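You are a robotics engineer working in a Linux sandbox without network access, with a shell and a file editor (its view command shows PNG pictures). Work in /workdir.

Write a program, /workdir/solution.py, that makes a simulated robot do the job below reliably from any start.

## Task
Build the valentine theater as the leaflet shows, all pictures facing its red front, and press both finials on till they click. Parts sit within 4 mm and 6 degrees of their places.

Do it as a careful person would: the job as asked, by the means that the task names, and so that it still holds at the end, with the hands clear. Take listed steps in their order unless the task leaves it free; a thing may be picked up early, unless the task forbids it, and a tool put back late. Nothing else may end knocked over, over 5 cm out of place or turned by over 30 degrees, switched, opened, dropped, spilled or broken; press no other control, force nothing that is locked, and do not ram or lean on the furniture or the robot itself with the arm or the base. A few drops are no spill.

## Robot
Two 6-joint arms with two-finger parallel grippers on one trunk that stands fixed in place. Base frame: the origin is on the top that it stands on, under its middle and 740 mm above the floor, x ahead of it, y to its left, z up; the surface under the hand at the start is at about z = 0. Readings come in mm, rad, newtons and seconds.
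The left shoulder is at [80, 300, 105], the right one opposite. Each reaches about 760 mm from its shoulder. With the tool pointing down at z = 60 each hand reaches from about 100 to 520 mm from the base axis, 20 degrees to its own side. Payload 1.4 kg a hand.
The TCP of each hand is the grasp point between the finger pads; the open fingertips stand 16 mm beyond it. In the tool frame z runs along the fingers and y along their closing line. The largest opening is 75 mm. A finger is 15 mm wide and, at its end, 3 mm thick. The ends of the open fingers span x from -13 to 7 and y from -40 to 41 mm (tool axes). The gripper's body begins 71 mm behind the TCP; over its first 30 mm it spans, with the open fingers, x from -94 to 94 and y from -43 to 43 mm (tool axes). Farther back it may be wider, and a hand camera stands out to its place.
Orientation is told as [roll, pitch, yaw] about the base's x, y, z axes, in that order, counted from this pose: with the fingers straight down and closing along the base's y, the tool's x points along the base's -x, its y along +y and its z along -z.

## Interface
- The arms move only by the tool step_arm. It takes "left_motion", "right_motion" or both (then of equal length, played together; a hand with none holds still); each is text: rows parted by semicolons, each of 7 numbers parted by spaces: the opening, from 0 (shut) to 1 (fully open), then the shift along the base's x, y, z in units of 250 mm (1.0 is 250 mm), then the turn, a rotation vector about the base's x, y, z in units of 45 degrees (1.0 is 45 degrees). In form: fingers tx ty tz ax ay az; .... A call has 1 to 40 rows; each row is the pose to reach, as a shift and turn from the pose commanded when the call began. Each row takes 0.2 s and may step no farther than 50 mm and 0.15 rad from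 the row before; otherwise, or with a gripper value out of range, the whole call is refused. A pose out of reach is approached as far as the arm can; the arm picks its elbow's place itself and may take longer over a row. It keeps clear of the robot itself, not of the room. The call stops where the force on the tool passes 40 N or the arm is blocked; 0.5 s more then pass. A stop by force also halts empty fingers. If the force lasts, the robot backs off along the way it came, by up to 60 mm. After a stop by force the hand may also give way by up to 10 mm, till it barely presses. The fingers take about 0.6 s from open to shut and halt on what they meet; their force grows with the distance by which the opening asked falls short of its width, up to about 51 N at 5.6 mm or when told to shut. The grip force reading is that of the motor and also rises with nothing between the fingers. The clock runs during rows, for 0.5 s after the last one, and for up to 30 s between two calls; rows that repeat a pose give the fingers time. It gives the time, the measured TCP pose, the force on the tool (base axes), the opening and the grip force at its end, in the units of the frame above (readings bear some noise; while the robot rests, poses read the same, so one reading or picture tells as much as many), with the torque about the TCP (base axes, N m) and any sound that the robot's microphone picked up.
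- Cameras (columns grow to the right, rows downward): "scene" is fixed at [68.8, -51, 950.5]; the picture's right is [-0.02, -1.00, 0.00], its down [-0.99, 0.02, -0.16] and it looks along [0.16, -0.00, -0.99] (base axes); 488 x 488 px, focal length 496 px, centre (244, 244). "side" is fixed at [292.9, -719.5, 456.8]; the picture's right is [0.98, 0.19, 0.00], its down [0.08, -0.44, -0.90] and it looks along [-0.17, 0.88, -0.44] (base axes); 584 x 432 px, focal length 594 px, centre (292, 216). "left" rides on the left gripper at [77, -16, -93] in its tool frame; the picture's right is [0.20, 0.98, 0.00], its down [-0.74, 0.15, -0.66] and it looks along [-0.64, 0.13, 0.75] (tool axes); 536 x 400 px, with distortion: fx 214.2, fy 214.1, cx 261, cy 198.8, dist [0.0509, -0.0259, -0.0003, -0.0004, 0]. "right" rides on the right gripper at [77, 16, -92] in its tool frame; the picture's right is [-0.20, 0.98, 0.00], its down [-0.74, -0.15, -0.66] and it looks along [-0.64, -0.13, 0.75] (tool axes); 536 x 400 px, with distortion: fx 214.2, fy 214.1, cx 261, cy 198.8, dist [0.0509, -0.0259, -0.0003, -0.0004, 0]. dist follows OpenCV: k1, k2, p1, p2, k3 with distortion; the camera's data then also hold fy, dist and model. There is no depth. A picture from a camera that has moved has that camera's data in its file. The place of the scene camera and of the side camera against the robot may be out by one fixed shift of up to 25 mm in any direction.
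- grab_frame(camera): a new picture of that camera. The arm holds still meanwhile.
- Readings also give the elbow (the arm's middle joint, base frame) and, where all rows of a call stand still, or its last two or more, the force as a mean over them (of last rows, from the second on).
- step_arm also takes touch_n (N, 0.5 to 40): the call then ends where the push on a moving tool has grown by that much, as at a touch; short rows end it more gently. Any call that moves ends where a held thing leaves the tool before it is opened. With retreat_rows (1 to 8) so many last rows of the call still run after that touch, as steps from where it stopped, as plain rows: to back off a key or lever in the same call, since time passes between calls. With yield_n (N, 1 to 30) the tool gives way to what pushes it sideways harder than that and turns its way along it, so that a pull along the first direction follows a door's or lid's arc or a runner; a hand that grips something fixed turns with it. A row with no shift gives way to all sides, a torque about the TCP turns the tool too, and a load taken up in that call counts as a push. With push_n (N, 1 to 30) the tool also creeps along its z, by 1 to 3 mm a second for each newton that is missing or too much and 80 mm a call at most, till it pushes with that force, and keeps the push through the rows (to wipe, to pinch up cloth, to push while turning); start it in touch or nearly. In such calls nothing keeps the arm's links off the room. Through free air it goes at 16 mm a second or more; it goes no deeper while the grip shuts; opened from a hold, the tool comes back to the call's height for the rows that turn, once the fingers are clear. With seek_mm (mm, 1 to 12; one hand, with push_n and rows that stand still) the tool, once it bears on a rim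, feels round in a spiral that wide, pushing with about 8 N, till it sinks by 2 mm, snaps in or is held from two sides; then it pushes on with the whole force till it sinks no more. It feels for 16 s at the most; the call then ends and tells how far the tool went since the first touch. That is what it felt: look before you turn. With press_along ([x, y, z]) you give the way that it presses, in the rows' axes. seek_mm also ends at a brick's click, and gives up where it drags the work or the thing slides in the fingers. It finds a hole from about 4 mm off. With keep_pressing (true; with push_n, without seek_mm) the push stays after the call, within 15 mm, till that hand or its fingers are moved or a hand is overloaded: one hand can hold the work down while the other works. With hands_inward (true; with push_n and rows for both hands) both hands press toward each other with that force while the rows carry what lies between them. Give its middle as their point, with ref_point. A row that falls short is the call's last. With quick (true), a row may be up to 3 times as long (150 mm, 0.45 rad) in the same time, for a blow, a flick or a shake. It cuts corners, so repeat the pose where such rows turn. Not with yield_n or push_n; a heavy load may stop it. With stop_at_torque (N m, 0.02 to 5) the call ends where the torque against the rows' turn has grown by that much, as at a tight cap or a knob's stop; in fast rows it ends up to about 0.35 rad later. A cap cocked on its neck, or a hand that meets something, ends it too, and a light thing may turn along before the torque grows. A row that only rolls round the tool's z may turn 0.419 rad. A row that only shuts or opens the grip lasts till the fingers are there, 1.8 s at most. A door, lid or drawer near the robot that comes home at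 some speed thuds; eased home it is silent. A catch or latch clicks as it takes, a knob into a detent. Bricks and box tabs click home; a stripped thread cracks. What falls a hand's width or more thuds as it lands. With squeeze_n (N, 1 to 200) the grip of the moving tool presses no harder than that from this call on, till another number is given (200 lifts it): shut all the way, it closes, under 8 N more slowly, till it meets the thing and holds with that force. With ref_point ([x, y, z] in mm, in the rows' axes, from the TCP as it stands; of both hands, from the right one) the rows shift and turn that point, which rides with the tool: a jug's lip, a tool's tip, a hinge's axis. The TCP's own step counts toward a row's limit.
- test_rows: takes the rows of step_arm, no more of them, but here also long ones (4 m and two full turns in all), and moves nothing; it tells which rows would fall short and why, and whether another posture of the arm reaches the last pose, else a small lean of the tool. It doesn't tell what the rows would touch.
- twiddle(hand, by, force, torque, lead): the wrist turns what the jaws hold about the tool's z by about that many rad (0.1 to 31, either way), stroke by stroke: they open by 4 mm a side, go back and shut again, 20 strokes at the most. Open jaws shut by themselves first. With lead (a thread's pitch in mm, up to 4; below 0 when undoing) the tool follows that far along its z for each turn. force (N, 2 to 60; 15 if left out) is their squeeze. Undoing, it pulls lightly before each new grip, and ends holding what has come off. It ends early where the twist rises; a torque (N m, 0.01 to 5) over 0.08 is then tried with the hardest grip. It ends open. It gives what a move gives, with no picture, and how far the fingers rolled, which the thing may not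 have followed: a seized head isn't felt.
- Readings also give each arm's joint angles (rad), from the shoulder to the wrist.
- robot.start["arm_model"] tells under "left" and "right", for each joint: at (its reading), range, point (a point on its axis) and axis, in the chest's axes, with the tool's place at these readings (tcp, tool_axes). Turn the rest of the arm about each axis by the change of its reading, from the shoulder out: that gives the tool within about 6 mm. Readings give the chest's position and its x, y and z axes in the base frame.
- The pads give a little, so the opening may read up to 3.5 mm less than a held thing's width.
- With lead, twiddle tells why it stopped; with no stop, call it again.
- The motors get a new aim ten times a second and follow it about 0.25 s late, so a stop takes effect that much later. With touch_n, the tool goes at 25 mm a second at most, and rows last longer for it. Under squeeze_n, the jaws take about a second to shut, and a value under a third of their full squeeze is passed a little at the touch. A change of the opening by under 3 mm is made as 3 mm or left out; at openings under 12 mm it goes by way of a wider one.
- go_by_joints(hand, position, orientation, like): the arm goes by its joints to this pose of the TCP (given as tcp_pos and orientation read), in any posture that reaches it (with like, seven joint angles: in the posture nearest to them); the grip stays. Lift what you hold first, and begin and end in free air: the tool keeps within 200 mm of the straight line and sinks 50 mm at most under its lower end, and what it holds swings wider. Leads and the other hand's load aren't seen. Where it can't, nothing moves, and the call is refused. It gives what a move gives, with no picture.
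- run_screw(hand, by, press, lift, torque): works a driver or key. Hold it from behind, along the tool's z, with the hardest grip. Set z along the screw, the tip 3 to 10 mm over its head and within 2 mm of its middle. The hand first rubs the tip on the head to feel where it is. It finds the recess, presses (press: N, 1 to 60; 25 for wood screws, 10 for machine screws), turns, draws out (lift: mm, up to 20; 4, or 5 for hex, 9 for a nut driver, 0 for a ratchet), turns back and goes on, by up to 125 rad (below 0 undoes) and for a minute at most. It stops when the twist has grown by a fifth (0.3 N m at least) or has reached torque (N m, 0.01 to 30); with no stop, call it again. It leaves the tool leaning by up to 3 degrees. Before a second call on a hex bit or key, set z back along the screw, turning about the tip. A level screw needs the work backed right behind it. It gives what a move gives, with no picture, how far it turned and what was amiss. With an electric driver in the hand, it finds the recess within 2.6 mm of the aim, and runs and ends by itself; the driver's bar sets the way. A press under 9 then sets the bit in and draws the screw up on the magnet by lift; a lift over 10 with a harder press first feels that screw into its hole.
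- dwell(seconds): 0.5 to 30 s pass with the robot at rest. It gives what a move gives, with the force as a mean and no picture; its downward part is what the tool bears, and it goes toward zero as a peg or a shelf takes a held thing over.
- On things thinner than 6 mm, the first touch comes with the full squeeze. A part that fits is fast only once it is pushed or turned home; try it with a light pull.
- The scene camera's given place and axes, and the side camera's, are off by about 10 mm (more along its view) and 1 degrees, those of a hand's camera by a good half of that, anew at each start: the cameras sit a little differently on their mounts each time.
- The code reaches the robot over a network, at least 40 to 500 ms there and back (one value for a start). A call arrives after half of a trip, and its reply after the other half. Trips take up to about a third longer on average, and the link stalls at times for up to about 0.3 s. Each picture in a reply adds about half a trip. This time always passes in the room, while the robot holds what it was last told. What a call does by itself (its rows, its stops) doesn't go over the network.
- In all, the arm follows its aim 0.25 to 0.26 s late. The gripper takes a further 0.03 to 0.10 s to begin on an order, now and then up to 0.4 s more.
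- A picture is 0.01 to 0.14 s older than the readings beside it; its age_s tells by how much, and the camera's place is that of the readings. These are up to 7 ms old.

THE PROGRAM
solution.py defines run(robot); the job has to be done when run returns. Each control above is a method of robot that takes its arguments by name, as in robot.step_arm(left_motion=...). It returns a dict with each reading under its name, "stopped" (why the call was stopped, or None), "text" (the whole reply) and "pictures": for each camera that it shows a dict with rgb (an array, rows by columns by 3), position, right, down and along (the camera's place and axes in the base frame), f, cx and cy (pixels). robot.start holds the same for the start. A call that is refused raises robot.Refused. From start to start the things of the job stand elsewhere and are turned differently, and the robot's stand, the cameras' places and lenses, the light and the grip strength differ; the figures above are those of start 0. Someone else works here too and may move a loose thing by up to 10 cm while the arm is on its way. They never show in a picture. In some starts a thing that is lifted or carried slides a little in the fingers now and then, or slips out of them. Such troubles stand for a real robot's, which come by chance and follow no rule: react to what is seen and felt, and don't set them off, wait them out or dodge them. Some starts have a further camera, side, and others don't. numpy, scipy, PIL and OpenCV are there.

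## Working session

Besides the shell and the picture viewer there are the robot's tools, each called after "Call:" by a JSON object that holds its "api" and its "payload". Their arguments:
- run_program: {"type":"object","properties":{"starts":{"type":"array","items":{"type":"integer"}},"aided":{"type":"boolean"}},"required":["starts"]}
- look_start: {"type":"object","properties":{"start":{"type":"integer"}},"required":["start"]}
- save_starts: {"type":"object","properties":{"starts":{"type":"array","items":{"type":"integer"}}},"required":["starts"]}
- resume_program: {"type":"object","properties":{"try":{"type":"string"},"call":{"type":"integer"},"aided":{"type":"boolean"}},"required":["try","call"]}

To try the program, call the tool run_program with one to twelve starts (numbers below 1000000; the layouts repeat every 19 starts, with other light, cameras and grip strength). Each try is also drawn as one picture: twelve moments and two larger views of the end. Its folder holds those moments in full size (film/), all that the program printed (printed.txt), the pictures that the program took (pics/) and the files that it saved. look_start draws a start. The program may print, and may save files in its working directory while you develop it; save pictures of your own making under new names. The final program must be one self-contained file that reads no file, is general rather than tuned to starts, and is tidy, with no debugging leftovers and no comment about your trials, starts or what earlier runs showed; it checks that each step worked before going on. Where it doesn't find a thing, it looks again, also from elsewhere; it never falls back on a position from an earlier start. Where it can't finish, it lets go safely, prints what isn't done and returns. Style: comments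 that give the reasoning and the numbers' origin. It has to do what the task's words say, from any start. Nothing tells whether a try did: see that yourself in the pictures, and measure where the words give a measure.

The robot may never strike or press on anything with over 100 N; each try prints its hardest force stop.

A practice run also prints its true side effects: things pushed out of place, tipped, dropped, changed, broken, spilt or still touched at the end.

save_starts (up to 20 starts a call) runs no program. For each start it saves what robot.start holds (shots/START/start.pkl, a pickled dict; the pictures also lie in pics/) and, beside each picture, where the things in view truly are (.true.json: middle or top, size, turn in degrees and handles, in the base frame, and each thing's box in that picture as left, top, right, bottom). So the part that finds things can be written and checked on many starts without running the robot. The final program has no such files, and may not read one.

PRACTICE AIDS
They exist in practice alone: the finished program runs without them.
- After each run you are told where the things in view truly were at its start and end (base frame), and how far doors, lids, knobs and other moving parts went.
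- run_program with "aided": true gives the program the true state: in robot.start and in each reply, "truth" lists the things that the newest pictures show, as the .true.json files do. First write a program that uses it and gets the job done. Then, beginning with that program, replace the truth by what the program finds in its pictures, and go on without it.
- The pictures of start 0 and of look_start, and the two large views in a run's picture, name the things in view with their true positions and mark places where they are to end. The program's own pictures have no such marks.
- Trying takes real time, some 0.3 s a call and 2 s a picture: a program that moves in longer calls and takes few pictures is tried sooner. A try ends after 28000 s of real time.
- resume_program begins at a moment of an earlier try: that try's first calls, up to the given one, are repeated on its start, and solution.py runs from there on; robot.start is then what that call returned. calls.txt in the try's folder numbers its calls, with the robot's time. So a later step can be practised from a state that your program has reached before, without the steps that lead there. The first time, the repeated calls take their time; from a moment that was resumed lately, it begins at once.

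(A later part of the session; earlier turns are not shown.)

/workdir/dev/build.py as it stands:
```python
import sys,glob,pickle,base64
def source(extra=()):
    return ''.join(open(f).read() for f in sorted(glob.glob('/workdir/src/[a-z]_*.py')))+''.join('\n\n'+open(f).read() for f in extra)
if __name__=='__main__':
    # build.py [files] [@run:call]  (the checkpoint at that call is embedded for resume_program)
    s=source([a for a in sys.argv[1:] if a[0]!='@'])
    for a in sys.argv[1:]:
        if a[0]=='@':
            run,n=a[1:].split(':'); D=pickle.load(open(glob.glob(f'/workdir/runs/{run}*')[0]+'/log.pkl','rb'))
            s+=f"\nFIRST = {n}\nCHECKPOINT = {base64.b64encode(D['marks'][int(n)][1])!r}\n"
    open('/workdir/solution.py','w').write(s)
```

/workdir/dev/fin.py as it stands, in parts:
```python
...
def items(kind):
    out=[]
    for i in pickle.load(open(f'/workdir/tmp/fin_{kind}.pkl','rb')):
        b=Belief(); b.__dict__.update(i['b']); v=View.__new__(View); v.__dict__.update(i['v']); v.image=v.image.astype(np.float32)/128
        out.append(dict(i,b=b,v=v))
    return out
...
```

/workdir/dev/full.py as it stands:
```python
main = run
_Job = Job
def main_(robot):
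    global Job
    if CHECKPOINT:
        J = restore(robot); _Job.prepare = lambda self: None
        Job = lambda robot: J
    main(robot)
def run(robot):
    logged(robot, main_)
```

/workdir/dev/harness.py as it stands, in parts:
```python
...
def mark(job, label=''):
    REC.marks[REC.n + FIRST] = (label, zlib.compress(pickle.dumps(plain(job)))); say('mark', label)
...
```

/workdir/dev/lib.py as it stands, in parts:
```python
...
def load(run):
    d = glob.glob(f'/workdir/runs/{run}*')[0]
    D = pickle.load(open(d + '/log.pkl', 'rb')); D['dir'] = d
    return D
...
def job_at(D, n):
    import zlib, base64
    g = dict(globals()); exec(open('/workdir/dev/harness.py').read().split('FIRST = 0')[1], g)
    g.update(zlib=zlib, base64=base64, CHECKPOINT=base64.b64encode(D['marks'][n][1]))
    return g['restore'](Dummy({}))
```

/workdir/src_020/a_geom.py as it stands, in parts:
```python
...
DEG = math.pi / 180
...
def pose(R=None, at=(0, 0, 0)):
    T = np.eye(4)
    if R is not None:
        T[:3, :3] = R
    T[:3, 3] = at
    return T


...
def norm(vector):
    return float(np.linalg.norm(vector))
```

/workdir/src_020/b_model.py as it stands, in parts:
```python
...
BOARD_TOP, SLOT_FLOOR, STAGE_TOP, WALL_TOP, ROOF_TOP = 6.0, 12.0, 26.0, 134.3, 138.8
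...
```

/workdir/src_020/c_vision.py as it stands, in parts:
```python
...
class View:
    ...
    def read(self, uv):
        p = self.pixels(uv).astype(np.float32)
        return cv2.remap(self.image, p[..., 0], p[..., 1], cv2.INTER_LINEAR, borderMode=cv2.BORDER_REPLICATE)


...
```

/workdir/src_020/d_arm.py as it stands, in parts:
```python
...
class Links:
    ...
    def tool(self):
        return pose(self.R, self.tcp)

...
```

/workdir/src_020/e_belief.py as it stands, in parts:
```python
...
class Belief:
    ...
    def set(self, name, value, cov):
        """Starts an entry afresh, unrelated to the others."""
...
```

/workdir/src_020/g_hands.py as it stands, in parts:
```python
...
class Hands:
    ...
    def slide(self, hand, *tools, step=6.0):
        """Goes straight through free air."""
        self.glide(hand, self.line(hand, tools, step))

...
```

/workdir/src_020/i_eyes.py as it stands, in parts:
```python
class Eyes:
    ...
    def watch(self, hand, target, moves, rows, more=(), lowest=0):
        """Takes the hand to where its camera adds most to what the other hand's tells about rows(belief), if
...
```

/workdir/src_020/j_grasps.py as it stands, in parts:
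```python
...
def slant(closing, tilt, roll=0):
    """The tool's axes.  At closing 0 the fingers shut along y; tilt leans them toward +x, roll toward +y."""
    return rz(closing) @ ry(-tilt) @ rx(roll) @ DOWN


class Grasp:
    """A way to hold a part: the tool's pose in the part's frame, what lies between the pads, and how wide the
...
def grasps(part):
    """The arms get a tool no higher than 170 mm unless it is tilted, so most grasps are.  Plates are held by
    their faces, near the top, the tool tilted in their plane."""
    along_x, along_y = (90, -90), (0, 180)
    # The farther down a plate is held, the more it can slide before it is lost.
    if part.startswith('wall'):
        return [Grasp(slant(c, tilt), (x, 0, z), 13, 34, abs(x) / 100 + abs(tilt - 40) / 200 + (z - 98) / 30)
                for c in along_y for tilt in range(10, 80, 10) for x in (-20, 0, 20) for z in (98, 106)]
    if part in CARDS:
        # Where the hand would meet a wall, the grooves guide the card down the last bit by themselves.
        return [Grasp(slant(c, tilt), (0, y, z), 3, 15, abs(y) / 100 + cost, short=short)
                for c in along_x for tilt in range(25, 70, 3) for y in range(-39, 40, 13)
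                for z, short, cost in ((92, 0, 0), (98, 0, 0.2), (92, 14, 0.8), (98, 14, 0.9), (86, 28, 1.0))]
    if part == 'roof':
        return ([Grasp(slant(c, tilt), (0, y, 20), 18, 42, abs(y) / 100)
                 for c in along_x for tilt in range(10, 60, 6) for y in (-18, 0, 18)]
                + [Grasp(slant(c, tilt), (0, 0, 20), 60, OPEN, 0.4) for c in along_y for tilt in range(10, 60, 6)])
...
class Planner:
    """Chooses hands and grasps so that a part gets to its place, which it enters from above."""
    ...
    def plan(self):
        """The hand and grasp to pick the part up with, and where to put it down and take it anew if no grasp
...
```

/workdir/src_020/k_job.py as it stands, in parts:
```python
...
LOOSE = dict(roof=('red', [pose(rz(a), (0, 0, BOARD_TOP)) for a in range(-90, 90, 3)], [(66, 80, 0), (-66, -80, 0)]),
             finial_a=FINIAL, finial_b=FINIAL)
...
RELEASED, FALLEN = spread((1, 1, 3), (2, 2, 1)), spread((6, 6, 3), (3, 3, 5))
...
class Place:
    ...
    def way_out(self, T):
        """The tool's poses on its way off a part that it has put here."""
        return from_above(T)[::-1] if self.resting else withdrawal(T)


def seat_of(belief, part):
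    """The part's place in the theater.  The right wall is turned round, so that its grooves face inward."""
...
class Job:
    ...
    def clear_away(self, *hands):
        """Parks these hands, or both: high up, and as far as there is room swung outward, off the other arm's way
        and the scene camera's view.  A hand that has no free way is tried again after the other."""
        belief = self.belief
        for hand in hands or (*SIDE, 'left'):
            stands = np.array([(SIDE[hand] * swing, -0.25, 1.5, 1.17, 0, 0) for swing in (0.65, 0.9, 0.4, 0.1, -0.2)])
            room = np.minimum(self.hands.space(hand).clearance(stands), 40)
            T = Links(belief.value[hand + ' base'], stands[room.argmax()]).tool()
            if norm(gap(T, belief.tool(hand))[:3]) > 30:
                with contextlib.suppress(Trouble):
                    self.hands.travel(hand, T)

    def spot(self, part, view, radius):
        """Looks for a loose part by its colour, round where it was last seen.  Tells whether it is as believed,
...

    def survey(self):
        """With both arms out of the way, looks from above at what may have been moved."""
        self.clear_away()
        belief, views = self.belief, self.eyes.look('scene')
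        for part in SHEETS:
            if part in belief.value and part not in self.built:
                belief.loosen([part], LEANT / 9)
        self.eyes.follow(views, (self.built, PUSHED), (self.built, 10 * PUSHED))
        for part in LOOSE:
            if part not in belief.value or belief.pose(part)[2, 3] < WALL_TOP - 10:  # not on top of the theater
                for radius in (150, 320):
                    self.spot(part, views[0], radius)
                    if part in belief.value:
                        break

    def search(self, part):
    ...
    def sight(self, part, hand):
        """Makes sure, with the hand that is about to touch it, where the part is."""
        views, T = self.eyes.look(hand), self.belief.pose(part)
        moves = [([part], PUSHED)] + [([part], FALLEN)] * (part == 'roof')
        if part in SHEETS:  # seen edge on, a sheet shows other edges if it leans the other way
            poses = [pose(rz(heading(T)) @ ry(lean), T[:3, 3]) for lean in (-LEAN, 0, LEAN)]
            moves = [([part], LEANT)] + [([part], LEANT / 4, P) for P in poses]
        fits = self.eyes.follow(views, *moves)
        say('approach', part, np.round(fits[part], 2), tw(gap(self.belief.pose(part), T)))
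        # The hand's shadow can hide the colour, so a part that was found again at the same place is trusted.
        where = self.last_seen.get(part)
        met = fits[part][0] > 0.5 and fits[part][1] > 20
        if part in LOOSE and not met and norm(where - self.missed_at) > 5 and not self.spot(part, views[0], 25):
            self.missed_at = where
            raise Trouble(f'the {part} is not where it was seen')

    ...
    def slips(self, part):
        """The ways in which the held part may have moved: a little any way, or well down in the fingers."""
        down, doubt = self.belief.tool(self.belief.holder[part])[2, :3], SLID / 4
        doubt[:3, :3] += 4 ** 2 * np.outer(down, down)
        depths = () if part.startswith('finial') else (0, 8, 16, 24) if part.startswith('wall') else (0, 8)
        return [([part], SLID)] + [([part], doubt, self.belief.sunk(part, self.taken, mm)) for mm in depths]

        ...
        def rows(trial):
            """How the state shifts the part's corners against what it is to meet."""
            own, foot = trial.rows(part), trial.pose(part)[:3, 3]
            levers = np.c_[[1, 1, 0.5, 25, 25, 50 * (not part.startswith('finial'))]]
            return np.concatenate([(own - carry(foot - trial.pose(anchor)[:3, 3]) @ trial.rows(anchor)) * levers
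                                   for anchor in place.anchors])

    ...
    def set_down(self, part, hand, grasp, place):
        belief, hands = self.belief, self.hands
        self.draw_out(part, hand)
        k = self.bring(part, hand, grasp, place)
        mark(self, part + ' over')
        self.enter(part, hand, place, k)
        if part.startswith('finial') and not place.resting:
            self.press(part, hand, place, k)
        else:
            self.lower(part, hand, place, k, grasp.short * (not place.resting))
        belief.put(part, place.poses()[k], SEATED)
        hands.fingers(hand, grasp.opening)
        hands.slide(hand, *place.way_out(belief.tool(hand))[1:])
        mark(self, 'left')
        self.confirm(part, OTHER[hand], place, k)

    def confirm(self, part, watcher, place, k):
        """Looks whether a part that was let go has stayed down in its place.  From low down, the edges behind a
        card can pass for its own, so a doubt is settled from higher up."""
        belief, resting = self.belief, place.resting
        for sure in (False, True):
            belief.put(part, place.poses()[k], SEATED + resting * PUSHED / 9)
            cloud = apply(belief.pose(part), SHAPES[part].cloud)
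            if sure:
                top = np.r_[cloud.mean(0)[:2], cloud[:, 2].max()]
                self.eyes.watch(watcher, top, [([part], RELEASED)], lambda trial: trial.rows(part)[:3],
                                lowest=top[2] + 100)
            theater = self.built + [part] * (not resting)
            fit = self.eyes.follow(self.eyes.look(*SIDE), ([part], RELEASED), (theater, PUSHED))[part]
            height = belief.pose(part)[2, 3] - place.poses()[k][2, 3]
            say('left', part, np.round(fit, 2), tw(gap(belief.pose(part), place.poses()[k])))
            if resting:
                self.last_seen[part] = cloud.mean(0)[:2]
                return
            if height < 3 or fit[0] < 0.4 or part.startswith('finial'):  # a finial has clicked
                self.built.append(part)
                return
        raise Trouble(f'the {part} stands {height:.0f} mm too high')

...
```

```bash
cd /workdir && export OMP_NUM_THREADS=1; python3 - <<'E'
import re
def sub(f,a,b):
    s=open(f).read(); assert s.count(a)==1,(f,a,s.count(a)); open(f,'w').write(s.replace(a,b))
sub('src/j_grasps.py',"""    # The farther down a plate is held, the more it can slide before it is lost.
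    if part.startswith('wall'):
        return [Grasp(slant(c, tilt), (x, 0, z), 13, 34, abs(x) / 100 + abs(tilt - 40) / 200 + (z - 98) / 30)
                for c in along_y for tilt in range(10, 80, 10) for x in (-20, 0, 20) for z in (98, 106)]
""","""    # The farther down a plate is held, the more it can slide before it is lost; the palm must stay off its top.
    if part.startswith('wall'):
        return [Grasp(slant(c, tilt), (x, 0, z), 13, 34, abs(x) / 100 + abs(tilt - 35) / 200 + cost)
                for z, steepest, cost in ((84, 40, 0), (98, 70, 0.2), (106, 70, 0.45))
                for c in along_y for tilt in range(10, steepest + 1, 10) for x in (-20, 0, 20)]
""")
sub('src/k_job.py',"""        depths = () if part.startswith('finial') else (0, 8, 16, 24) if part.startswith('wall') else (0, 8)
""","""        depths = () if part.startswith('finial') else range(0, 40, 8) if part.startswith('wall') else (0, 8)
""")
sub('src/k_job.py',"""        hands.slide(hand, *place.way_out(belief.tool(hand))[1:])
        mark(self, 'left')
""","""        with contextlib.suppress(Trouble):  # the end of the way out may lie just beyond the arm's reach
            hands.slide(hand, *place.way_out(belief.tool(hand))[1:])
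        mark(self, 'left')
""")
sub('src/k_job.py',"""                self.eyes.watch(watcher, top, [([part], RELEASED)], lambda trial: trial.rows(part)[:3],
                                lowest=top[2] + 100)
""","""                with contextlib.suppress(Trouble):
                    self.eyes.watch(watcher, top, [([part], RELEASED)], lambda trial: trial.rows(part)[:3],
                                    lowest=top[2] + 100)
""")
sub('src/k_job.py',"""        for part in LOOSE:
            if part not in belief.value or belief.pose(part)[2, 3] < WALL_TOP - 10:  # not on top of the theater
                for radius in (150, 320):
                    self.spot(part, views[0], radius)
                    if part in belief.value:
                        break
""","""        for part in filter(self.lies_loose, LOOSE):
            for radius in (150, 320):
                self.spot(part, views[0], radius)
                if part in belief.value:
                    break
""")
sub('src/k_job.py',"""    def survey(self):
""","""    def lies_loose(self, part):
        \"\"\"Whether the part has no holder and isn't on top of the theater.\"\"\"
        return part in LOOSE and (part not in self.belief.value or self.belief.pose(part)[2, 3] < WALL_TOP - 10)

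    def survey(self):
""")
sub('src/k_job.py',"""        where = self.last_seen.get(part)
        met = fits[part][0] > 0.5 and fits[part][1] > 20
        if part in LOOSE and not met and norm(where - self.missed_at) > 5 and not self.spot(part, views[0], 25):
""","""        where = self.last_seen.get(part)
        doubtful = self.lies_loose(part) and not (fits[part][0] > 0.5 and fits[part][1] > 20)
        if doubtful and norm(where - self.missed_at) > 5 and not self.spot(part, views[0], 25):
""")
E
python3 dev/build.py dev/harness.py dev/full.py; cat > dev/t60.py <<'E'
exec(open('/workdir/dev/lib.py').read())
def desc(g):
    z=g.T[:3,2]; return 'hd%d t%d x%d z%d'%(round(math.atan2(-g.T[0,1],g.T[1,1])/DEG),round(math.acos(-z[2])/DEG),g.spot[0]+g.spot[1],g.spot[2])
for run in sys.argv[1:]:
    D=load(run); out=[]; seen=set()
    for n,(label,_) in D['marks'].items():
        if label in ('wall_a','wall_b'):
            job=job_at(D,n); P=Planner(job.belief,label,seat_of(job.belief,label)); t=time.time(); p=P.plan()
            out.append('%s %s %s %s%s %.0fs'%(label,p[0][0],desc(p[1]),P.note,' R' if p[2] is not None else '',time.time()-t))
    print(run,' | '.join(out),flush=True)
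E
(timeout 560 python3 dev/t60.py $(ls runs | grep -E '^(019)_') > tmp/o1.txt 2>&1 &  timeout 560 python3 dev/t60.py $(ls runs | grep -E '^(020)_') > tmp/o2.txt 2>&1; wait); cat tmp/o1.txt tmp/o2.txt
```

```text
019_start55 wall_a l hd0 t30 x0 z84 (3.38, 2) R 0s | wall_a r hd180 t30 x0 z84 3.38 0s | wall_b l hd0 t30 x0 z84 3.38 0s
019_start61 wall_a l hd0 t30 x0 z84 (3.38, 3) R 0s | wall_a r hd180 t30 x0 z84 3.38 0s | wall_b l hd0 t30 x0 z84 3.38 0s
019_start65 wall_a l hd0 t40 x0 z84 (3.29, 2) R 0s | wall_a l hd180 t70 x0 z98 2.9 0s | wall_b l hd0 t30 x0 z84 3.38 0s
019_start66 wall_a l hd0 t40 x0 z84 (3.38, 2) R 0s | wall_a l hd180 t30 x0 z84 3.38 0s | wall_b l hd0 t30 x0 z84 3.38 0s
019_start67 wall_a l hd0 t30 x0 z84 (3.38, 2) R 0s | wall_a r hd180 t30 x0 z84 3.38 0s | wall_b l hd0 t30 x0 z84 3.38 0s
019_start68 wall_a l hd0 t30 x0 z84 (3.38, 1) R 0s | wall_a r hd180 t30 x0 z84 3.38 0s | wall_b l hd0 t30 x0 z84 3.38 0s
019_start69 wall_a l hd0 t40 x0 z84 (np.float64(3.14), 6) R 0s | wall_a r hd180 t30 x0 z84 3.38 0s | wall_b l hd0 t30 x0 z84 3.38 0s
019_start70 wall_a l hd0 t40 x0 z84 (np.float64(3.35), 2) R 0s | wall_a r hd180 t30 x0 z84 3.38 0s | wall_b l hd0 t30 x0 z84 3.38 0s
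019_start71 wall_a l hd0 t30 x0 z84 (3.38, 5) R 0s | wall_a r hd180 t30 x0 z84 3.38 0s | wall_b l hd0 t30 x0 z84 3.38 0s
019_start72 wall_a l hd0 t30 x0 z84 (3.38, 6) R 0s | wall_a l hd180 t40 x-20 z84 3.17 0s | wall_b l hd0 t30 x0 z84 3.38 0s
019_start73 wall_a l hd0 t30 x0 z84 (3.38, 1) R 0s | wall_a r hd180 t30 x0 z84 3.38 0s | wall_b l hd0 t30 x0 z84 3.38 0s
019_start74 wall_a l hd0 t40 x0 z84 (3.38, 3) R 0s | wall_a r hd180 t30 x0 z84 3.31 0s | wall_b l hd0 t30 x0 z84 3.38 0s
020_start72 wall_a l hd0 t30 x0 z84 (3.38, 6) R 0s | wall_a l hd180 t40 x-20 z84 3.17 0s | wall_b l hd0 t30 x0 z84 3.38 0s
020_start75 wall_a l hd0 t40 x0 z84 (3.38, 2) R 0s | wall_a r hd180 t30 x0 z84 3.38 0s | wall_b l hd0 t30 x0 z84 3.38 0s
020_start76 wall_a r hd0 t50 x0 z98 (3.12, 2) R 0s | wall_a l hd180 t30 x0 z98 2.99 0s | wall_b l hd0 t30 x0 z84 3.38 0s
020_start77 wall_a l hd0 t30 x0 z84 (3.38, 1) R 0s | wall_a r hd180 t30 x0 z84 3.38 0s | wall_b l hd0 t30 x0 z84 3.38 0s
020_start78 wall_a l hd0 t30 x0 z84 (3.02, 78) R 1s | wall_a l hd180 t10 x0 z84 3.03 0s | wall_b l hd0 t40 x0 z84 3.29 0s
020_start79 wall_a l hd0 t30 x0 z84 (3.38, 3) R 0s | wall_a r hd180 t30 x0 z84 3.38 0s | wall_b l hd0 t30 x0 z84 3.38 0s
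020_start80 wall_a l hd0 t30 x0 z84 (3.38, 27) R 1s | wall_a r hd180 t60 x-20 z98 2.88 0s | wall_b l hd0 t30 x0 z84 3.38 0s
020_start81 wall_a l hd0 t30 x0 z84 (3.38, 1) R 0s | wall_a r hd180 t40 x0 z84 3.38 0s | wall_b l hd0 t30 x0 z84 3.38 0s
020_start82 wall_a l hd0 t40 x0 z84 (3.34, 2) R 0s | wall_a r hd180 t30 x0 z84 3.38 0s | wall_b l hd0 t30 x0 z84 3.38 0s
020_start83 wall_a l hd0 t30 x0 z84 (3.38, 1) R 0s | wall_a r hd180 t30 x0 z84 3.38 0s | wall_b l hd0 t30 x0 z84 3.38 0s
020_start87 wall_a l hd0 t30 x0 z84 (3.38, 4) R 0s | wall_a r hd180 t30 x0 z84 3.38 0s | wall_b l hd0 t30 x0 z84 3.38 0s
020_start88 wall_a l hd0 t50 x0 z98 (3.12, 7) R 0s | wall_a r hd180 t30 x0 z84 3.38 0s
```

```bash
cd /workdir && cp -r src src_021 && python3 dev/build.py dev/harness.py dev/full.py && python3 -c "import ast;ast.parse(open('solution.py').read())"
```

```text
(no output)
```

Call:
{"api": "run_program", "payload": {"starts": [100,101,102,103,104,105,106,107,108,109,110,111], "aided": true}}

```text
start 100: the program ran to its end; ended at 1318 s after 690 calls; force stops 0; side effects: none; picture: runs/021_start100/film.png
truly, at the start (base frame, mm): grooved side wall middle [417.0, 290.0, 76.0], turned -90.0 degrees; grooved side wall middle [417.0, 370.0, 76.0], turned -90.0 degrees; red scenery card middle [393.0, -55.0, 60.0], turned -90.0 degrees; pink scenery card middle [317.0, -55.0, 60.0], turned -90.0 degrees; green scenery card middle [469.0, -55.0, 60.0], turned -90.0 degrees; yellow scenery card middle [355.0, -55.0, 60.0], turned -90.0 degrees; blue scenery card middle [434.0, -55.0, 60.0], turned -90.0 degrees; theater roof middle [257.0, 340.0, 17.0], turned -90.0 degrees; gold heart crest middle [245.0, -122.0, 35.0], turned -90.0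 degrees; cat actor figure middle [245.0, -48.0, 43.0], turned -90.0 degrees; gold finial middle [270.0, 15.0, 23.0], turned -90.0 degrees; gold finial middle [218.0, 15.0, 23.0], turned -90.0 degrees; theater stage middle [343.0, 140.0, 16.0], turned -90.0 degrees; theater board middle [345.0, 140.0, 10.0], turned -90.0 degrees; theater leaflet middle [615.0, 128.0, 133.0], turned -90.0 degrees; tea towel middle [343.0, 577.0, 22.0], its own corners [[479.0, 591.0, 1.0], [359.0, 639.0, 1.0], [216.0, 493.0, 1.0], [323.0, 630.0, 30.0]], 20% lying open
truly, at the end (base frame, mm): grooved side wall middle [356.0, 76.0, 82.0], turned 90.0 degrees; grooved side wall middle [355.0, 204.0, 82.0], turned -90.0 degrees; red scenery card middle [312.0, 141.0, 80.0], turned -90.0 degrees; pink scenery card middle [334.0, 141.0, 80.0], turned -90.0 degrees; green scenery card middle [356.0, 141.0, 80.0], turned -90.0 degrees; yellow scenery card middle [378.0, 141.0, 80.0], turned -90.0 degrees; blue scenery card middle [400.0, 141.0, 80.0], turned -90.0 degrees; theater roof middle [356.0, 140.0, 146.0], turned -90.0 degrees; gold heart crest middle [356.0, 140.0, 169.0], turned -90.0 degrees; cat actor figure middle [275.0, 109.0, 49.0], turned -90.0 degrees; gold finial middle [355.0, 207.0, 157.0], turned -42.0 degrees; gold finial middle [356.0, 74.0, 157.0], turned -91.0 degrees; tea towel middle [343.0, 577.0, 22.0], its own corners [[479.0, 591.0, 1.0], [359.0, 639.0, 1.0], [216.0, 493.0, 1.0], [323.0, 630.0, 30.0]], 20% lying open; theater stage middle [343.0, 140.0, 16.0], turned -90.0 degrees
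The theater is built.

start 101: the program ran to its end; ended at 1540 s after 810 calls; force stops 0; side effects: none; picture: runs/021_start101/film.png
truly, at the start (base frame, mm): grooved side wall middle [367.0, 90.0, 76.0], turned -90.0 degrees; grooved side wall middle [367.0, 170.0, 76.0], turned -90.0 degrees; red scenery card middle [343.0, -255.0, 60.0], turned -90.0 degrees; pink scenery card middle [267.0, -255.0, 60.0], turned -90.0 degrees; green scenery card middle [419.0, -255.0, 60.0], turned -90.0 degrees; yellow scenery card middle [305.0, -255.0, 60.0], turned -90.0 degrees; blue scenery card middle [384.0, -255.0, 60.0], turned -90.0 degrees; theater roof middle [207.0, 140.0, 17.0], turned -90.0 degrees; gold heart crest middle [195.0, -322.0, 35.0], turned -90.0 degrees; cat actor figure middle [195.0, -248.0, 43.0], turned -90.0 degrees; gold finial middle [208.0, -170.0, 16.0], turned -124.0 degrees; gold finial middle [168.0, -185.0, 23.0], turned -90.0 degrees; tea towel middle [293.0, 377.0, 22.0], its own corners [[429.0, 391.0, 1.0], [309.0, 439.0, 1.0], [166.0, 293.0, 1.0], [273.0, 430.0, 30.0]], 20% lying open; theater stage middle [293.0, -60.0, 16.0], turned -90.0 degrees; theater board middle [295.0, -60.0, 10.0], turned -90.0 degrees; theater leaflet middle [564.0, -56.0, 133.0], turned -91.0 degrees
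truly, at the end (base frame, mm): grooved side wall middle [306.0, -124.0, 82.0], turned 90.0 degrees; grooved side wall middle [305.0, 4.0, 82.0], turned -90.0 degrees; red scenery card middle [262.0, -61.0, 80.0], turned -90.0 degrees; pink scenery card middle [283.0, -61.0, 80.0], turned -90.0 degrees; green scenery card middle [306.0, -61.0, 80.0], turned -90.0 degrees; yellow scenery card middle [328.0, -60.0, 80.0], turned -90.0 degrees; blue scenery card middle [350.0, -60.0, 80.0], turned -90.0 degrees; theater roof middle [306.0, -60.0, 146.0], turned -90.0 degrees; gold heart crest middle [306.0, -61.0, 169.0], turned -90.0 degrees; cat actor figure middle [225.0, -91.0, 49.0], turned -90.0 degrees; gold finial middle [305.0, 6.0, 157.0], turned 107.0 degrees; gold finial middle [306.0, -126.0, 157.0], turned -67.0 degrees; tea towel middle [293.0, 377.0, 22.0], its own corners [[429.0, 391.0, 1.0], [309.0, 439.0, 1.0], [166.0, 293.0, 1.0], [273.0, 430.0, 30.0]], 20% lying open
The theater is built.

start 102: the program ran to its end; ended at 1249 s after 700 calls; force stops 0; side effects: none; picture: runs/021_start102/film.png
truly, at the start (base frame, mm): grooved side wall middle [417.0, 190.0, 76.0], turned -90.0 degrees; grooved side wall middle [417.0, 270.0, 76.0], turned -90.0 degrees; red scenery card middle [393.0, -155.0, 60.0], turned -90.0 degrees; pink scenery card middle [317.0, -155.0, 60.0], turned -90.0 degrees; green scenery card middle [470.0, -155.0, 60.0], turned -90.0 degrees; yellow scenery card middle [355.0, -155.0, 60.0], turned -90.0 degrees; blue scenery card middle [434.0, -155.0, 60.0], turned -90.0 degrees; theater roof middle [230.0, 277.0, 17.0], turned -18.0 degrees; gold heart crest middle [245.0, -222.0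, 35.0], turned -90.0 degrees; cat actor figure middle [245.0, -148.0, 43.0], turned -90.0 degrees; gold finial middle [278.0, -101.0, 16.0], turned -122.0 degrees; gold finial middle [218.0, -85.0, 23.0], turned -90.0 degrees; tea towel middle [343.0, 477.0, 22.0], its own corners [[479.0, 491.0, 1.0], [359.0, 539.0, 1.0], [216.0, 393.0, 1.0], [323.0, 530.0, 30.0]], 20% lying open; theater stage middle [343.0, 40.0, 16.0], turned -90.0 degrees; theater board middle [345.0, 40.0, 10.0], turned -90.0 degrees; theater leaflet middle [610.0, 40.0, 133.0], turned -90.0 degrees
truly, at the end (base frame, mm): grooved side wall middle [355.0, -24.0, 82.0], turned 90.0 degrees; grooved side wall middle [355.0, 103.0, 82.0], turned -90.0 degrees; red scenery card middle [311.0, 40.0, 80.0], turned -90.0 degrees; pink scenery card middle [333.0, 40.0, 80.0], turned -90.0 degrees; green scenery card middle [355.0, 40.0, 80.0], turned -90.0 degrees; yellow scenery card middle [377.0, 40.0, 80.0], turned -90.0 degrees; blue scenery card middle [399.0, 40.0, 80.0], turned -90.0 degrees; theater roof middle [354.0, 40.0, 146.0], turned -90.0 degrees; gold heart crest middle [354.0, 40.0, 169.0], turned -90.0 degrees; cat actor figure middle [245.0, -148.0, 43.0], turned -90.0 degrees; gold finial middle [355.0, 106.0, 157.0], turned 87.0 degrees; gold finial middle [355.0, -27.0, 157.0], turned -61.0 degrees; tea towel middle [343.0, 477.0, 22.0], its own corners [[479.0, 491.0, 1.0], [359.0, 539.0, 1.0], [216.0, 393.0, 1.0], [323.0, 530.0, 30.0]], 20% lying open
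Setback: no hand can bring the cat to its place.
Setback: no hand can bring the cat to its place.
Setback: no hand can bring the cat to its place.
Setback: no hand can bring the cat to its place.
Setback: no hand can bring the cat to its place.
Setback: no hand can bring the cat to its place.
Setback: no hand can bring the cat to its place.
Setback: no hand can bring the cat to its place.
Setback: no hand can bring the cat to its place.
Setback: no hand can bring the cat to its place.
Setback: no hand can bring the cat to its place.
Setback: no hand can bring the cat to its place.
Not in place: cat

start 103: the program ran to its end; ended at 1781 s after 1196 calls; force stops 0; side effects: none; picture: runs/021_start103/film.png
truly, at the start (base frame, mm): grooved side wall middle [417.0, 90.0, 76.0], turned -90.0 degrees; grooved side wall middle [417.0, 170.0, 76.0], turned -90.0 degrees; red scenery card middle [393.0, -255.0, 60.0], turned -90.0 degrees; pink scenery card middle [317.0, -255.0, 60.0], turned -90.0 degrees; green scenery card middle [469.0, -255.0, 60.0], turned -90.0 degrees; yellow scenery card middle [355.0, -255.0, 60.0], turned -90.0 degrees; blue scenery card middle [434.0, -255.0, 60.0], turned -90.0 degrees; theater roof middle [257.0, 140.0, 17.0], turned -90.0 degrees; gold heart crest middle [245.0, -322.0, 35.0], turned -90.0 degrees; cat actor figure middle [245.0, -248.0, 43.0], turned -90.0 degrees; gold finial middle [272.0, -202.0, 16.0], turned 134.0 degrees; gold finial middle [218.0, -185.0, 23.0], turned -90.0 degrees; tea towel middle [343.0, 377.0, 22.0], its own corners [[479.0, 391.0, 1.0], [359.0, 439.0, 1.0], [216.0, 293.0, 1.0], [323.0, 430.0, 30.0]], 20% lying open; theater stage middle [343.0, -60.0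, 16.0], turned -90.0 degrees; theater board middle [345.0, -60.0, 10.0], turned -90.0 degrees; theater leaflet middle [610.0, -60.0, 133.0], turned -90.0 degrees
truly, at the end (base frame, mm): grooved side wall middle [356.0, -124.0, 82.0], turned 90.0 degrees; grooved side wall middle [356.0, 3.0, 82.0], turned -90.0 degrees; red scenery card middle [312.0, -61.0, 80.0], turned -90.0 degrees; pink scenery card middle [334.0, -61.0, 80.0], turned -90.0 degrees; green scenery card middle [356.0, -61.0, 80.0], turned -90.0 degrees; yellow scenery card middle [378.0, -61.0, 80.0], turned -90.0 degrees; blue scenery card middle [400.0, -61.0, 80.0], turned -90.0 degrees; theater roof middle [357.0, -61.0, 146.0], turned -90.0 degrees; gold heart crest middle [356.0, -61.0, 169.0], turned -91.0 degrees; cat actor figure middle [276.0, -91.0, 49.0], turned -90.0 degrees; gold finial middle [356.0, 6.0, 157.0], turned -141.0 degrees; gold finial middle [356.0, -127.0, 157.0], turned -48.0 degrees; tea towel middle [343.0, 377.0, 22.0], its own corners [[479.0, 391.0, 1.0], [359.0, 439.0, 1.0], [216.0, 293.0, 1.0], [323.0, 430.0, 30.0]], 20% lying open
Setback: the finial_a doesn't go into its place.
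Setback: the finial_a doesn't go into its place.
Setback: the finial_a doesn't go into its place.
Setback: as the finial_a is held, its place is out of reach.
Setback: as the finial_a is held, its place is out of reach.
[948] STOP stopped stopped in row 12 (left hand): the force on the tool changed by as much as was asked; the commanded pose now lies on the row's line, as far along as the tool got
Setback: the finial_a could not be put back.
The theater is built.

start 104: the program ran to its end; ended at 1244 s after 749 calls; force stops 0; side effects: none; picture: runs/021_start104/film.png
truly, at the start (base frame, mm): grooved side wall middle [417.0, 190.0, 76.0], turned -90.0 degrees; grooved side wall middle [417.0, 270.0, 76.0], turned -90.0 degrees; red scenery card middle [393.0, -155.0, 60.0], turned -90.0 degrees; pink scenery card middle [317.0, -155.0, 60.0], turned -90.0 degrees; green scenery card middle [469.0, -155.0, 60.0], turned -90.0 degrees; yellow scenery card middle [355.0, -155.0, 60.0], turned -90.0 degrees; blue scenery card middle [434.0, -155.0, 60.0], turned -90.0 degrees; theater roof middle [257.0, 240.0, 17.0], turned -90.0 degrees; gold heart crest middle [245.0, -222.0, 35.0], turned -90.0 degrees; cat actor figure middle [245.0, -148.0, 43.0], turned -90.0 degrees; gold finial middle [260.0, -105.0, 16.0], turned -62.0 degrees; gold finial middle [218.0, -85.0, 23.0], turned -90.0 degrees; tea towel middle [343.0, 477.0, 22.0], its own corners [[479.0, 491.0, 1.0], [359.0, 539.0, 1.0], [216.0, 393.0, 1.0], [323.0, 530.0, 30.0]], 20% lying open; theater stage middle [343.0, 40.0, 16.0], turned -90.0 degrees; theater board middle [345.0, 40.0, 10.0], turned -90.0 degrees; theater leaflet middle [614.0, 41.0, 133.0], turned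 -91.0 degrees
truly, at the end (base frame, mm): grooved side wall middle [355.0, -24.0, 82.0], turned 90.0 degrees; grooved side wall middle [355.0, 103.0, 82.0], turned -90.0 degrees; red scenery card middle [311.0, 39.0, 80.0], turned -90.0 degrees; pink scenery card middle [333.0, 39.0, 80.0], turned -90.0 degrees; green scenery card middle [354.0, 39.0, 80.0], turned -90.0 degrees; yellow scenery card middle [377.0, 39.0, 80.0], turned -90.0 degrees; blue scenery card middle [399.0, 39.0, 80.0], turned -90.0 degrees; theater roof middle [354.0, 39.0, 146.0], turned -90.0 degrees; gold heart crest middle [354.0, 39.0, 169.0], turned -90.0 degrees; cat actor figure middle [275.0, 9.0, 49.0], turned -91.0 degrees; gold finial middle [355.0, 106.0, 157.0], turned 87.0 degrees; gold finial middle [355.0, -27.0, 157.0], turned -164.0 degrees; tea towel middle [343.0, 477.0, 22.0], its own corners [[479.0, 491.0, 1.0], [359.0, 539.0, 1.0], [216.0, 393.0, 1.0], [323.0, 530.0, 30.0]], 20% lying open
The theater is built.

start 105: the program ran to its end; ended at 1437 s after 692 calls; force stops 0; side effects: none; picture: runs/021_start105/film.png
truly, at the start (base frame, mm): grooved side wall middle [417.0, 190.0, 76.0], turned -90.0 degrees; grooved side wall middle [417.0, 270.0, 76.0], turned -90.0 degrees; red scenery card middle [393.0, -155.0, 60.0], turned -90.0 degrees; pink scenery card middle [317.0, -155.0, 60.0], turned -90.0 degrees; green scenery card middle [469.0, -155.0, 60.0], turned -90.0 degrees; yellow scenery card middle [355.0, -155.0, 60.0], turned -90.0 degrees; blue scenery card middle [434.0, -155.0, 60.0], turned -90.0 degrees; theater roof middle [257.0, 240.0, 17.0], turned -90.0 degrees; gold heart crest middle [245.0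, -222.0, 35.0], turned -90.0 degrees; cat actor figure middle [245.0, -148.0, 43.0], turned -90.0 degrees; gold finial middle [259.0, -106.0, 16.0], turned -107.0 degrees; gold finial middle [218.0, -85.0, 23.0], turned -90.0 degrees; tea towel middle [343.0, 477.0, 22.0], its own corners [[479.0, 491.0, 1.0], [359.0, 539.0, 1.0], [216.0, 393.0, 1.0], [323.0, 530.0, 30.0]], 20% lying open; theater stage middle [343.0, 40.0, 16.0], turned -90.0 degrees; theater board middle [345.0, 40.0, 10.0], turned -90.0 degrees; theater leaflet middle [612.0, 39.0, 133.0], turned -90.0 degrees
truly, at the end (base frame, mm): grooved side wall middle [354.0, -24.0, 82.0], turned 90.0 degrees; grooved side wall middle [355.0, 104.0, 82.0], turned -90.0 degrees; red scenery card middle [311.0, 40.0, 80.0], turned -90.0 degrees; pink scenery card middle [333.0, 40.0, 80.0], turned -90.0 degrees; green scenery card middle [355.0, 40.0, 80.0], turned -90.0 degrees; yellow scenery card middle [377.0, 40.0, 80.0], turned -90.0 degrees; blue scenery card middle [399.0, 40.0, 80.0], turned -90.0 degrees; theater roof middle [354.0, 40.0, 146.0], turned -90.0 degrees; gold heart crest middle [354.0, 40.0, 169.0], turned -90.0 degrees; cat actor figure middle [275.0, 9.0, 49.0], turned -90.0 degrees; gold finial middle [355.0, 106.0, 157.0], turned -148.0 degrees; gold finial middle [354.0, -26.0, 157.0], turned -169.0 degrees; tea towel middle [343.0, 477.0, 22.0], its own corners [[479.0, 491.0, 1.0], [359.0, 539.0, 1.0], [216.0, 393.0, 1.0], [323.0, 530.0, 30.0]], 20% lying open
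The theater is built.

start 106: the program ran to its end; ended at 1152 s after 702 calls; force stops 0; side effects: none; picture: runs/021_start106/film.png
truly, at the start (base frame, mm): grooved side wall middle [417.0, 240.0, 76.0], turned -90.0 degrees; grooved side wall middle [417.0, 320.0, 76.0], turned -90.0 degrees; red scenery card middle [393.0, -105.0, 60.0], turned -90.0 degrees; pink scenery card middle [317.0, -105.0, 60.0], turned -90.0 degrees; green scenery card middle [469.0, -105.0, 60.0], turned -90.0 degrees; yellow scenery card middle [355.0, -105.0, 60.0], turned -90.0 degrees; blue scenery card middle [434.0, -105.0, 60.0], turned -90.0 degrees; theater roof middle [257.0, 290.0, 17.0], turned -90.0 degrees; gold heart crest middle [245.0, -172.0, 35.0], turned -90.0 degrees; cat actor figure middle [245.0, -98.0, 43.0], turned -90.0 degrees; gold finial middle [270.0, -35.0, 23.0], turned -90.0 degrees; gold finial middle [218.0, -35.0, 23.0], turned -90.0 degrees; theater stage middle [343.0, 90.0, 16.0], turned -90.0 degrees; theater board middle [345.0, 90.0, 10.0], turned -90.0 degrees; tea towel middle [343.0, 527.0, 22.0], its own corners [[479.0, 541.0, 1.0], [359.0, 589.0, 1.0], [216.0, 443.0, 1.0], [323.0, 580.0, 30.0]], 20% lying open; theater leaflet middle [610.0, 90.0, 133.0], turned -90.0 degrees
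truly, at the end (base frame, mm): grooved side wall middle [356.0, 27.0, 82.0], turned 90.0 degrees; grooved side wall middle [355.0, 154.0, 82.0], turned -90.0 degrees; red scenery card middle [312.0, 90.0, 80.0], turned -90.0 degrees; pink scenery card middle [333.0, 90.0, 80.0], turned -90.0 degrees; green scenery card middle [356.0, 90.0, 80.0], turned -90.0 degrees; yellow scenery card middle [377.0, 90.0, 80.0], turned -90.0 degrees; blue scenery card middle [400.0, 90.0, 80.0], turned -90.0 degrees; theater roof middle [355.0, 90.0, 146.0], turned -89.0 degrees; gold heart crest middle [355.0, 90.0, 169.0], turned -89.0 degrees; cat actor figure middle [275.0, 59.0, 49.0], turned -90.0 degrees; gold finial middle [355.0, 156.0, 157.0], turned -55.0 degrees; gold finial middle [356.0, 24.0, 157.0], turned -154.0 degrees; tea towel middle [343.0, 527.0, 22.0], its own corners [[479.0, 541.0, 1.0], [359.0, 589.0, 1.0], [216.0, 443.0, 1.0], [323.0, 580.0, 30.0]], 20% lying open
The theater is built.

start 107: the program ran to its end; ended at 1310 s after 684 calls; force stops 0; side effects: none; picture: runs/021_start107/film.png
truly, at the start (base frame, mm): grooved side wall middle [417.0, 190.0, 76.0], turned -90.0 degrees; grooved side wall middle [417.0, 270.0, 76.0], turned -90.0 degrees; red scenery card middle [393.0, -155.0, 60.0], turned -90.0 degrees; pink scenery card middle [317.0, -155.0, 60.0], turned -90.0 degrees; green scenery card middle [469.0, -155.0, 60.0], turned -90.0 degrees; yellow scenery card middle [355.0, -155.0, 60.0], turned -90.0 degrees; blue scenery card middle [434.0, -155.0, 60.0], turned -90.0 degrees; theater roof middle [257.0, 240.0, 17.0], turned -90.0 degrees; gold heart crest middle [245.0, -222.0, 35.0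], turned -90.0 degrees; cat actor figure middle [245.0, -148.0, 43.0], turned -90.0 degrees; gold finial middle [270.0, -85.0, 23.0], turned -90.0 degrees; gold finial middle [218.0, -85.0, 23.0], turned -90.0 degrees; tea towel middle [343.0, 477.0, 22.0], its own corners [[479.0, 491.0, 1.0], [359.0, 539.0, 1.0], [216.0, 393.0, 1.0], [323.0, 530.0, 30.0]], 20% lying open; theater stage middle [343.0, 40.0, 16.0], turned -90.0 degrees; theater board middle [345.0, 40.0, 10.0], turned -90.0 degrees; theater leaflet middle [610.0, 40.0, 133.0], turned -90.0 degrees
truly, at the end (base frame, mm): grooved side wall middle [355.0, -24.0, 82.0], turned 90.0 degrees; grooved side wall middle [355.0, 104.0, 82.0], turned -90.0 degrees; red scenery card middle [311.0, 39.0, 80.0], turned -90.0 degrees; pink scenery card middle [333.0, 39.0, 80.0], turned -90.0 degrees; green scenery card middle [355.0, 39.0, 80.0], turned -90.0 degrees; yellow scenery card middle [377.0, 39.0, 80.0], turned -90.0 degrees; blue scenery card middle [399.0, 39.0, 80.0], turned -90.0 degrees; theater roof middle [356.0, 40.0, 146.0], turned -90.0 degrees; gold heart crest middle [356.0, 40.0, 169.0], turned -90.0 degrees; cat actor figure middle [275.0, 9.0, 49.0], turned -90.0 degrees; gold finial middle [278.0, -53.0, 16.0], turned -69.0 degrees; gold finial middle [355.0, -26.0, 157.0], turned -158.0 degrees; tea towel middle [343.0, 477.0, 22.0], its own corners [[479.0, 491.0, 1.0], [359.0, 539.0, 1.0], [216.0, 393.0, 1.0], [323.0, 530.0, 30.0]], 20% lying open
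[526] STOP stopped stopped in row 17 (right hand): the held thing left the tool; the commanded pose is now the measured one
Setback: a part slipped out of the right hand.
Setback: no hand can get at the finial_a.
Setback: no hand can get at the finial_a.
Setback: no hand can get at the finial_a.
Setback: no hand can get at the finial_a.
Setback: no hand can get at the finial_a.
Setback: no hand can get at the finial_a.
Setback: no hand can get at the finial_a.
Setback: no hand can get at the finial_a.
Setback: no hand can get at the finial_a.
Setback: no hand can get at the finial_a.
Setback: no hand can get at the finial_a.
Not in place: finial_a

start 108: the program ran to its end; ended at 1303 s after 703 calls; force stops 0; side effects: none; picture: runs/021_start108/film.png
truly, at the start (base frame, mm): grooved side wall middle [367.0, 140.0, 76.0], turned -90.0 degrees; grooved side wall middle [367.0, 220.0, 76.0], turned -90.0 degrees; red scenery card middle [343.0, -205.0, 60.0], turned -90.0 degrees; pink scenery card middle [267.0, -205.0, 60.0], turned -90.0 degrees; green scenery card middle [419.0, -205.0, 60.0], turned -90.0 degrees; yellow scenery card middle [305.0, -205.0, 60.0], turned -90.0 degrees; blue scenery card middle [384.0, -205.0, 60.0], turned -90.0 degrees; theater roof middle [207.0, 190.0, 17.0], turned -90.0 degrees; gold heart crest middle [195.0, -272.0, 35.0], turned -90.0 degrees; cat actor figure middle [195.0, -198.0, 43.0], turned -90.0 degrees; gold finial middle [220.0, -135.0, 23.0], turned -90.0 degrees; gold finial middle [168.0, -135.0, 23.0], turned -90.0 degrees; tea towel middle [293.0, 427.0, 22.0], its own corners [[429.0, 441.0, 1.0], [309.0, 489.0, 1.0], [166.0, 343.0, 1.0], [273.0, 480.0, 30.0]], 20%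 lying open; theater stage middle [293.0, -10.0, 16.0], turned -90.0 degrees; theater board middle [295.0, -10.0, 10.0], turned -90.0 degrees; theater leaflet middle [560.0, -10.0, 133.0], turned -90.0 degrees
truly, at the end (base frame, mm): grooved side wall middle [305.0, -74.0, 82.0], turned 90.0 degrees; grooved side wall middle [305.0, 54.0, 82.0], turned -90.0 degrees; red scenery card middle [261.0, -10.0, 80.0], turned -90.0 degrees; pink scenery card middle [283.0, -10.0, 80.0], turned -90.0 degrees; green scenery card middle [305.0, -10.0, 80.0], turned -90.0 degrees; yellow scenery card middle [327.0, -10.0, 80.0], turned -90.0 degrees; blue scenery card middle [349.0, -10.0, 80.0], turned -90.0 degrees; theater roof middle [305.0, -10.0, 146.0], turned -90.0 degrees; gold heart crest middle [305.0, -10.0, 169.0], turned -90.0 degrees; cat actor figure middle [225.0, -41.0, 49.0], turned -90.0 degrees; gold finial middle [305.0, 56.0, 157.0], turned -60.0 degrees; gold finial middle [305.0, -76.0, 157.0], turned -76.0 degrees; tea towel middle [293.0, 427.0, 22.0], its own corners [[429.0, 441.0, 1.0], [309.0, 489.0, 1.0], [166.0, 343.0, 1.0], [273.0, 480.0, 30.0]], 20% lying open
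The theater is built.

start 109: the program ran to its end; ended at 1281 s after 769 calls; force stops 0; side effects: none; picture: runs/021_start109/film.png
truly, at the start (base frame, mm): grooved side wall middle [417.0, 240.0, 76.0], turned -90.0 degrees; grooved side wall middle [417.0, 320.0, 76.0], turned -90.0 degrees; red scenery card middle [393.0, -105.0, 60.0], turned -90.0 degrees; pink scenery card middle [317.0, -105.0, 60.0], turned -90.0 degrees; green scenery card middle [469.0, -105.0, 60.0], turned -90.0 degrees; yellow scenery card middle [355.0, -105.0, 60.0], turned -90.0 degrees; blue scenery card middle [434.0, -105.0, 60.0], turned -90.0 degrees; theater roof middle [257.0, 290.0, 17.0], turned -90.0 degrees; gold heart crest middle [245.0, -172.0, 35.0], turned -90.0 degrees; cat actor figure middle [245.0, -98.0, 43.0], turned -90.0 degrees; gold finial middle [270.0, -35.0, 23.0], turned -90.0 degrees; gold finial middle [218.0, -35.0, 23.0], turned -90.0 degrees; theater stage middle [343.0, 90.0, 16.0], turned -90.0 degrees; theater board middle [345.0, 90.0, 10.0], turned -90.0 degrees; tea towel middle [343.0, 527.0, 22.0], its own corners [[479.0, 541.0, 1.0], [359.0, 589.0, 1.0], [216.0, 443.0, 1.0], [323.0, 580.0, 30.0]], 20% lying open; theater leaflet middle [610.0, 90.0, 133.0], turned -90.0 degrees
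truly, at the end (base frame, mm): grooved side wall middle [355.0, 27.0, 82.0], turned 90.0 degrees; grooved side wall middle [355.0, 154.0, 82.0], turned -90.0 degrees; red scenery card middle [311.0, 91.0, 80.0], turned -90.0 degrees; pink scenery card middle [333.0, 91.0, 80.0], turned -90.0 degrees; green scenery card middle [355.0, 91.0, 80.0], turned -90.0 degrees; yellow scenery card middle [377.0, 91.0, 80.0], turned -90.0 degrees; blue scenery card middle [399.0, 91.0, 80.0], turned -90.0 degrees; theater roof middle [356.0, 91.0, 146.0], turned -90.0 degrees; gold heart crest middle [356.0, 91.0, 169.0], turned -90.0 degrees; cat actor figure middle [275.0, 60.0, 49.0], turned -90.0 degrees; gold finial middle [355.0, 157.0, 157.0], turned -179.0 degrees; gold finial middle [355.0, 24.0, 157.0], turned -58.0 degrees; tea towel middle [343.0, 527.0, 22.0], its own corners [[479.0, 541.0, 1.0], [359.0, 589.0, 1.0], [216.0, 443.0, 1.0], [323.0, 580.0, 30.0]], 20% lying open
Setback: as the blue is held, its place is out of reach.
Setback: as the blue is held, its place is out of reach.
Setback: as the blue is held, its place is out of reach.
The theater is built.

start 110: the program ran to its end; ended at 1310 s after 718 calls; force stops 0; side effects: none; picture: runs/021_start110/film.png
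truly, at the start (base frame, mm): grooved side wall middle [417.0, 190.0, 76.0], turned -90.0 degrees; grooved side wall middle [417.0, 270.0, 76.0], turned -90.0 degrees; red scenery card middle [393.0, -155.0, 60.0], turned -90.0 degrees; pink scenery card middle [317.0, -155.0, 60.0], turned -90.0 degrees; green scenery card middle [469.0, -155.0, 60.0], turned -90.0 degrees; yellow scenery card middle [355.0, -155.0, 60.0], turned -90.0 degrees; blue scenery card middle [434.0, -155.0, 60.0], turned -90.0 degrees; theater roof middle [257.0, 240.0, 17.0], turned -90.0 degrees; gold heart crest middle [245.0, -222.0, 35.0], turned -90.0 degrees; cat actor figure middle [245.0, -148.0, 43.0], turned -90.0 degrees; gold finial middle [270.0, -85.0, 23.0], turned -90.0 degrees; gold finial middle [218.0, -85.0, 23.0], turned -90.0 degrees; tea towel middle [343.0, 477.0, 22.0], its own corners [[479.0, 491.0, 1.0], [359.0, 539.0, 1.0], [216.0, 393.0, 1.0], [323.0, 530.0, 30.0]], 20% lying open; theater stage middle [343.0, 40.0, 16.0], turned -90.0 degrees; theater board middle [345.0, 40.0, 10.0], turned -90.0 degrees; theater leaflet middle [610.0, 40.0, 133.0], turned -90.0 degrees
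truly, at the end (base frame, mm): grooved side wall middle [355.0, -23.0, 82.0], turned 90.0 degrees; grooved side wall middle [355.0, 104.0, 82.0], turned -90.0 degrees; red scenery card middle [311.0, 40.0, 80.0], turned -90.0 degrees; pink scenery card middle [333.0, 40.0, 80.0], turned -90.0 degrees; green scenery card middle [355.0, 40.0, 80.0], turned -90.0 degrees; yellow scenery card middle [377.0, 40.0, 80.0], turned -90.0 degrees; blue scenery card middle [399.0, 40.0, 80.0], turned -90.0 degrees; theater roof middle [356.0, 40.0, 146.0], turned -90.0 degrees; gold heart crest middle [356.0, 40.0, 169.0], turned -90.0 degrees; cat actor figure middle [275.0, 9.0, 49.0], turned -90.0 degrees; gold finial middle [355.0, 106.0, 157.0], turned -79.0 degrees; gold finial middle [355.0, -26.0, 157.0], turned 177.0 degrees; tea towel middle [343.0, 477.0, 22.0], its own corners [[479.0, 491.0, 1.0], [359.0, 539.0, 1.0], [216.0, 393.0, 1.0], [323.0, 530.0, 30.0]], 20% lying open
The theater is built.

start 111: the program ran to its end; ended at 1412 s after 731 calls; force stops 0; side effects: none; picture: runs/021_start111/film.png
truly, at the start (base frame, mm): grooved side wall middle [367.0, 140.0, 76.0], turned -90.0 degrees; grooved side wall middle [367.0, 220.0, 76.0], turned -90.0 degrees; red scenery card middle [343.0, -205.0, 60.0], turned -90.0 degrees; pink scenery card middle [267.0, -205.0, 60.0], turned -90.0 degrees; green scenery card middle [419.0, -205.0, 60.0], turned -90.0 degrees; yellow scenery card middle [305.0, -205.0, 60.0], turned -90.0 degrees; blue scenery card middle [384.0, -205.0, 60.0], turned -90.0 degrees; theater roof middle [207.0, 190.0, 17.0], turned -90.0 degrees; gold heart crest middle [195.0, -272.0, 35.0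], turned -90.0 degrees; cat actor figure middle [195.0, -198.0, 43.0], turned -90.0 degrees; gold finial middle [220.0, -135.0, 23.0], turned -90.0 degrees; gold finial middle [168.0, -135.0, 23.0], turned -90.0 degrees; tea towel middle [293.0, 427.0, 22.0], its own corners [[429.0, 441.0, 1.0], [309.0, 489.0, 1.0], [166.0, 343.0, 1.0], [273.0, 480.0, 30.0]], 20% lying open; theater stage middle [293.0, -10.0, 16.0], turned -90.0 degrees; theater board middle [295.0, -10.0, 10.0], turned -90.0 degrees; theater leaflet middle [560.0, -10.0, 133.0], turned -90.0 degrees
truly, at the end (base frame, mm): grooved side wall middle [306.0, -74.0, 82.0], turned 90.0 degrees; grooved side wall middle [305.0, 54.0, 82.0], turned -90.0 degrees; red scenery card middle [262.0, -11.0, 80.0], turned -90.0 degrees; pink scenery card middle [283.0, -11.0, 80.0], turned -90.0 degrees; green scenery card middle [306.0, -11.0, 80.0], turned -90.0 degrees; yellow scenery card middle [327.0, -11.0, 80.0], turned -90.0 degrees; blue scenery card middle [349.0, -11.0, 80.0], turned -90.0 degrees; theater roof middle [305.0, -10.0, 146.0], turned -90.0 degrees; gold heart crest middle [305.0, -10.0, 169.0], turned -90.0 degrees; cat actor figure middle [225.0, -42.0, 49.0], turned -90.0 degrees; gold finial middle [305.0, 56.0, 157.0], turned -174.0 degrees; gold finial middle [306.0, -76.0, 157.0], turned -74.0 degrees; tea towel middle [293.0, 427.0, 22.0], its own corners [[429.0, 441.0, 1.0], [309.0, 489.0, 1.0], [166.0, 343.0, 1.0], [273.0, 480.0, 30.0]], 20% lying open
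The theater is built.
```

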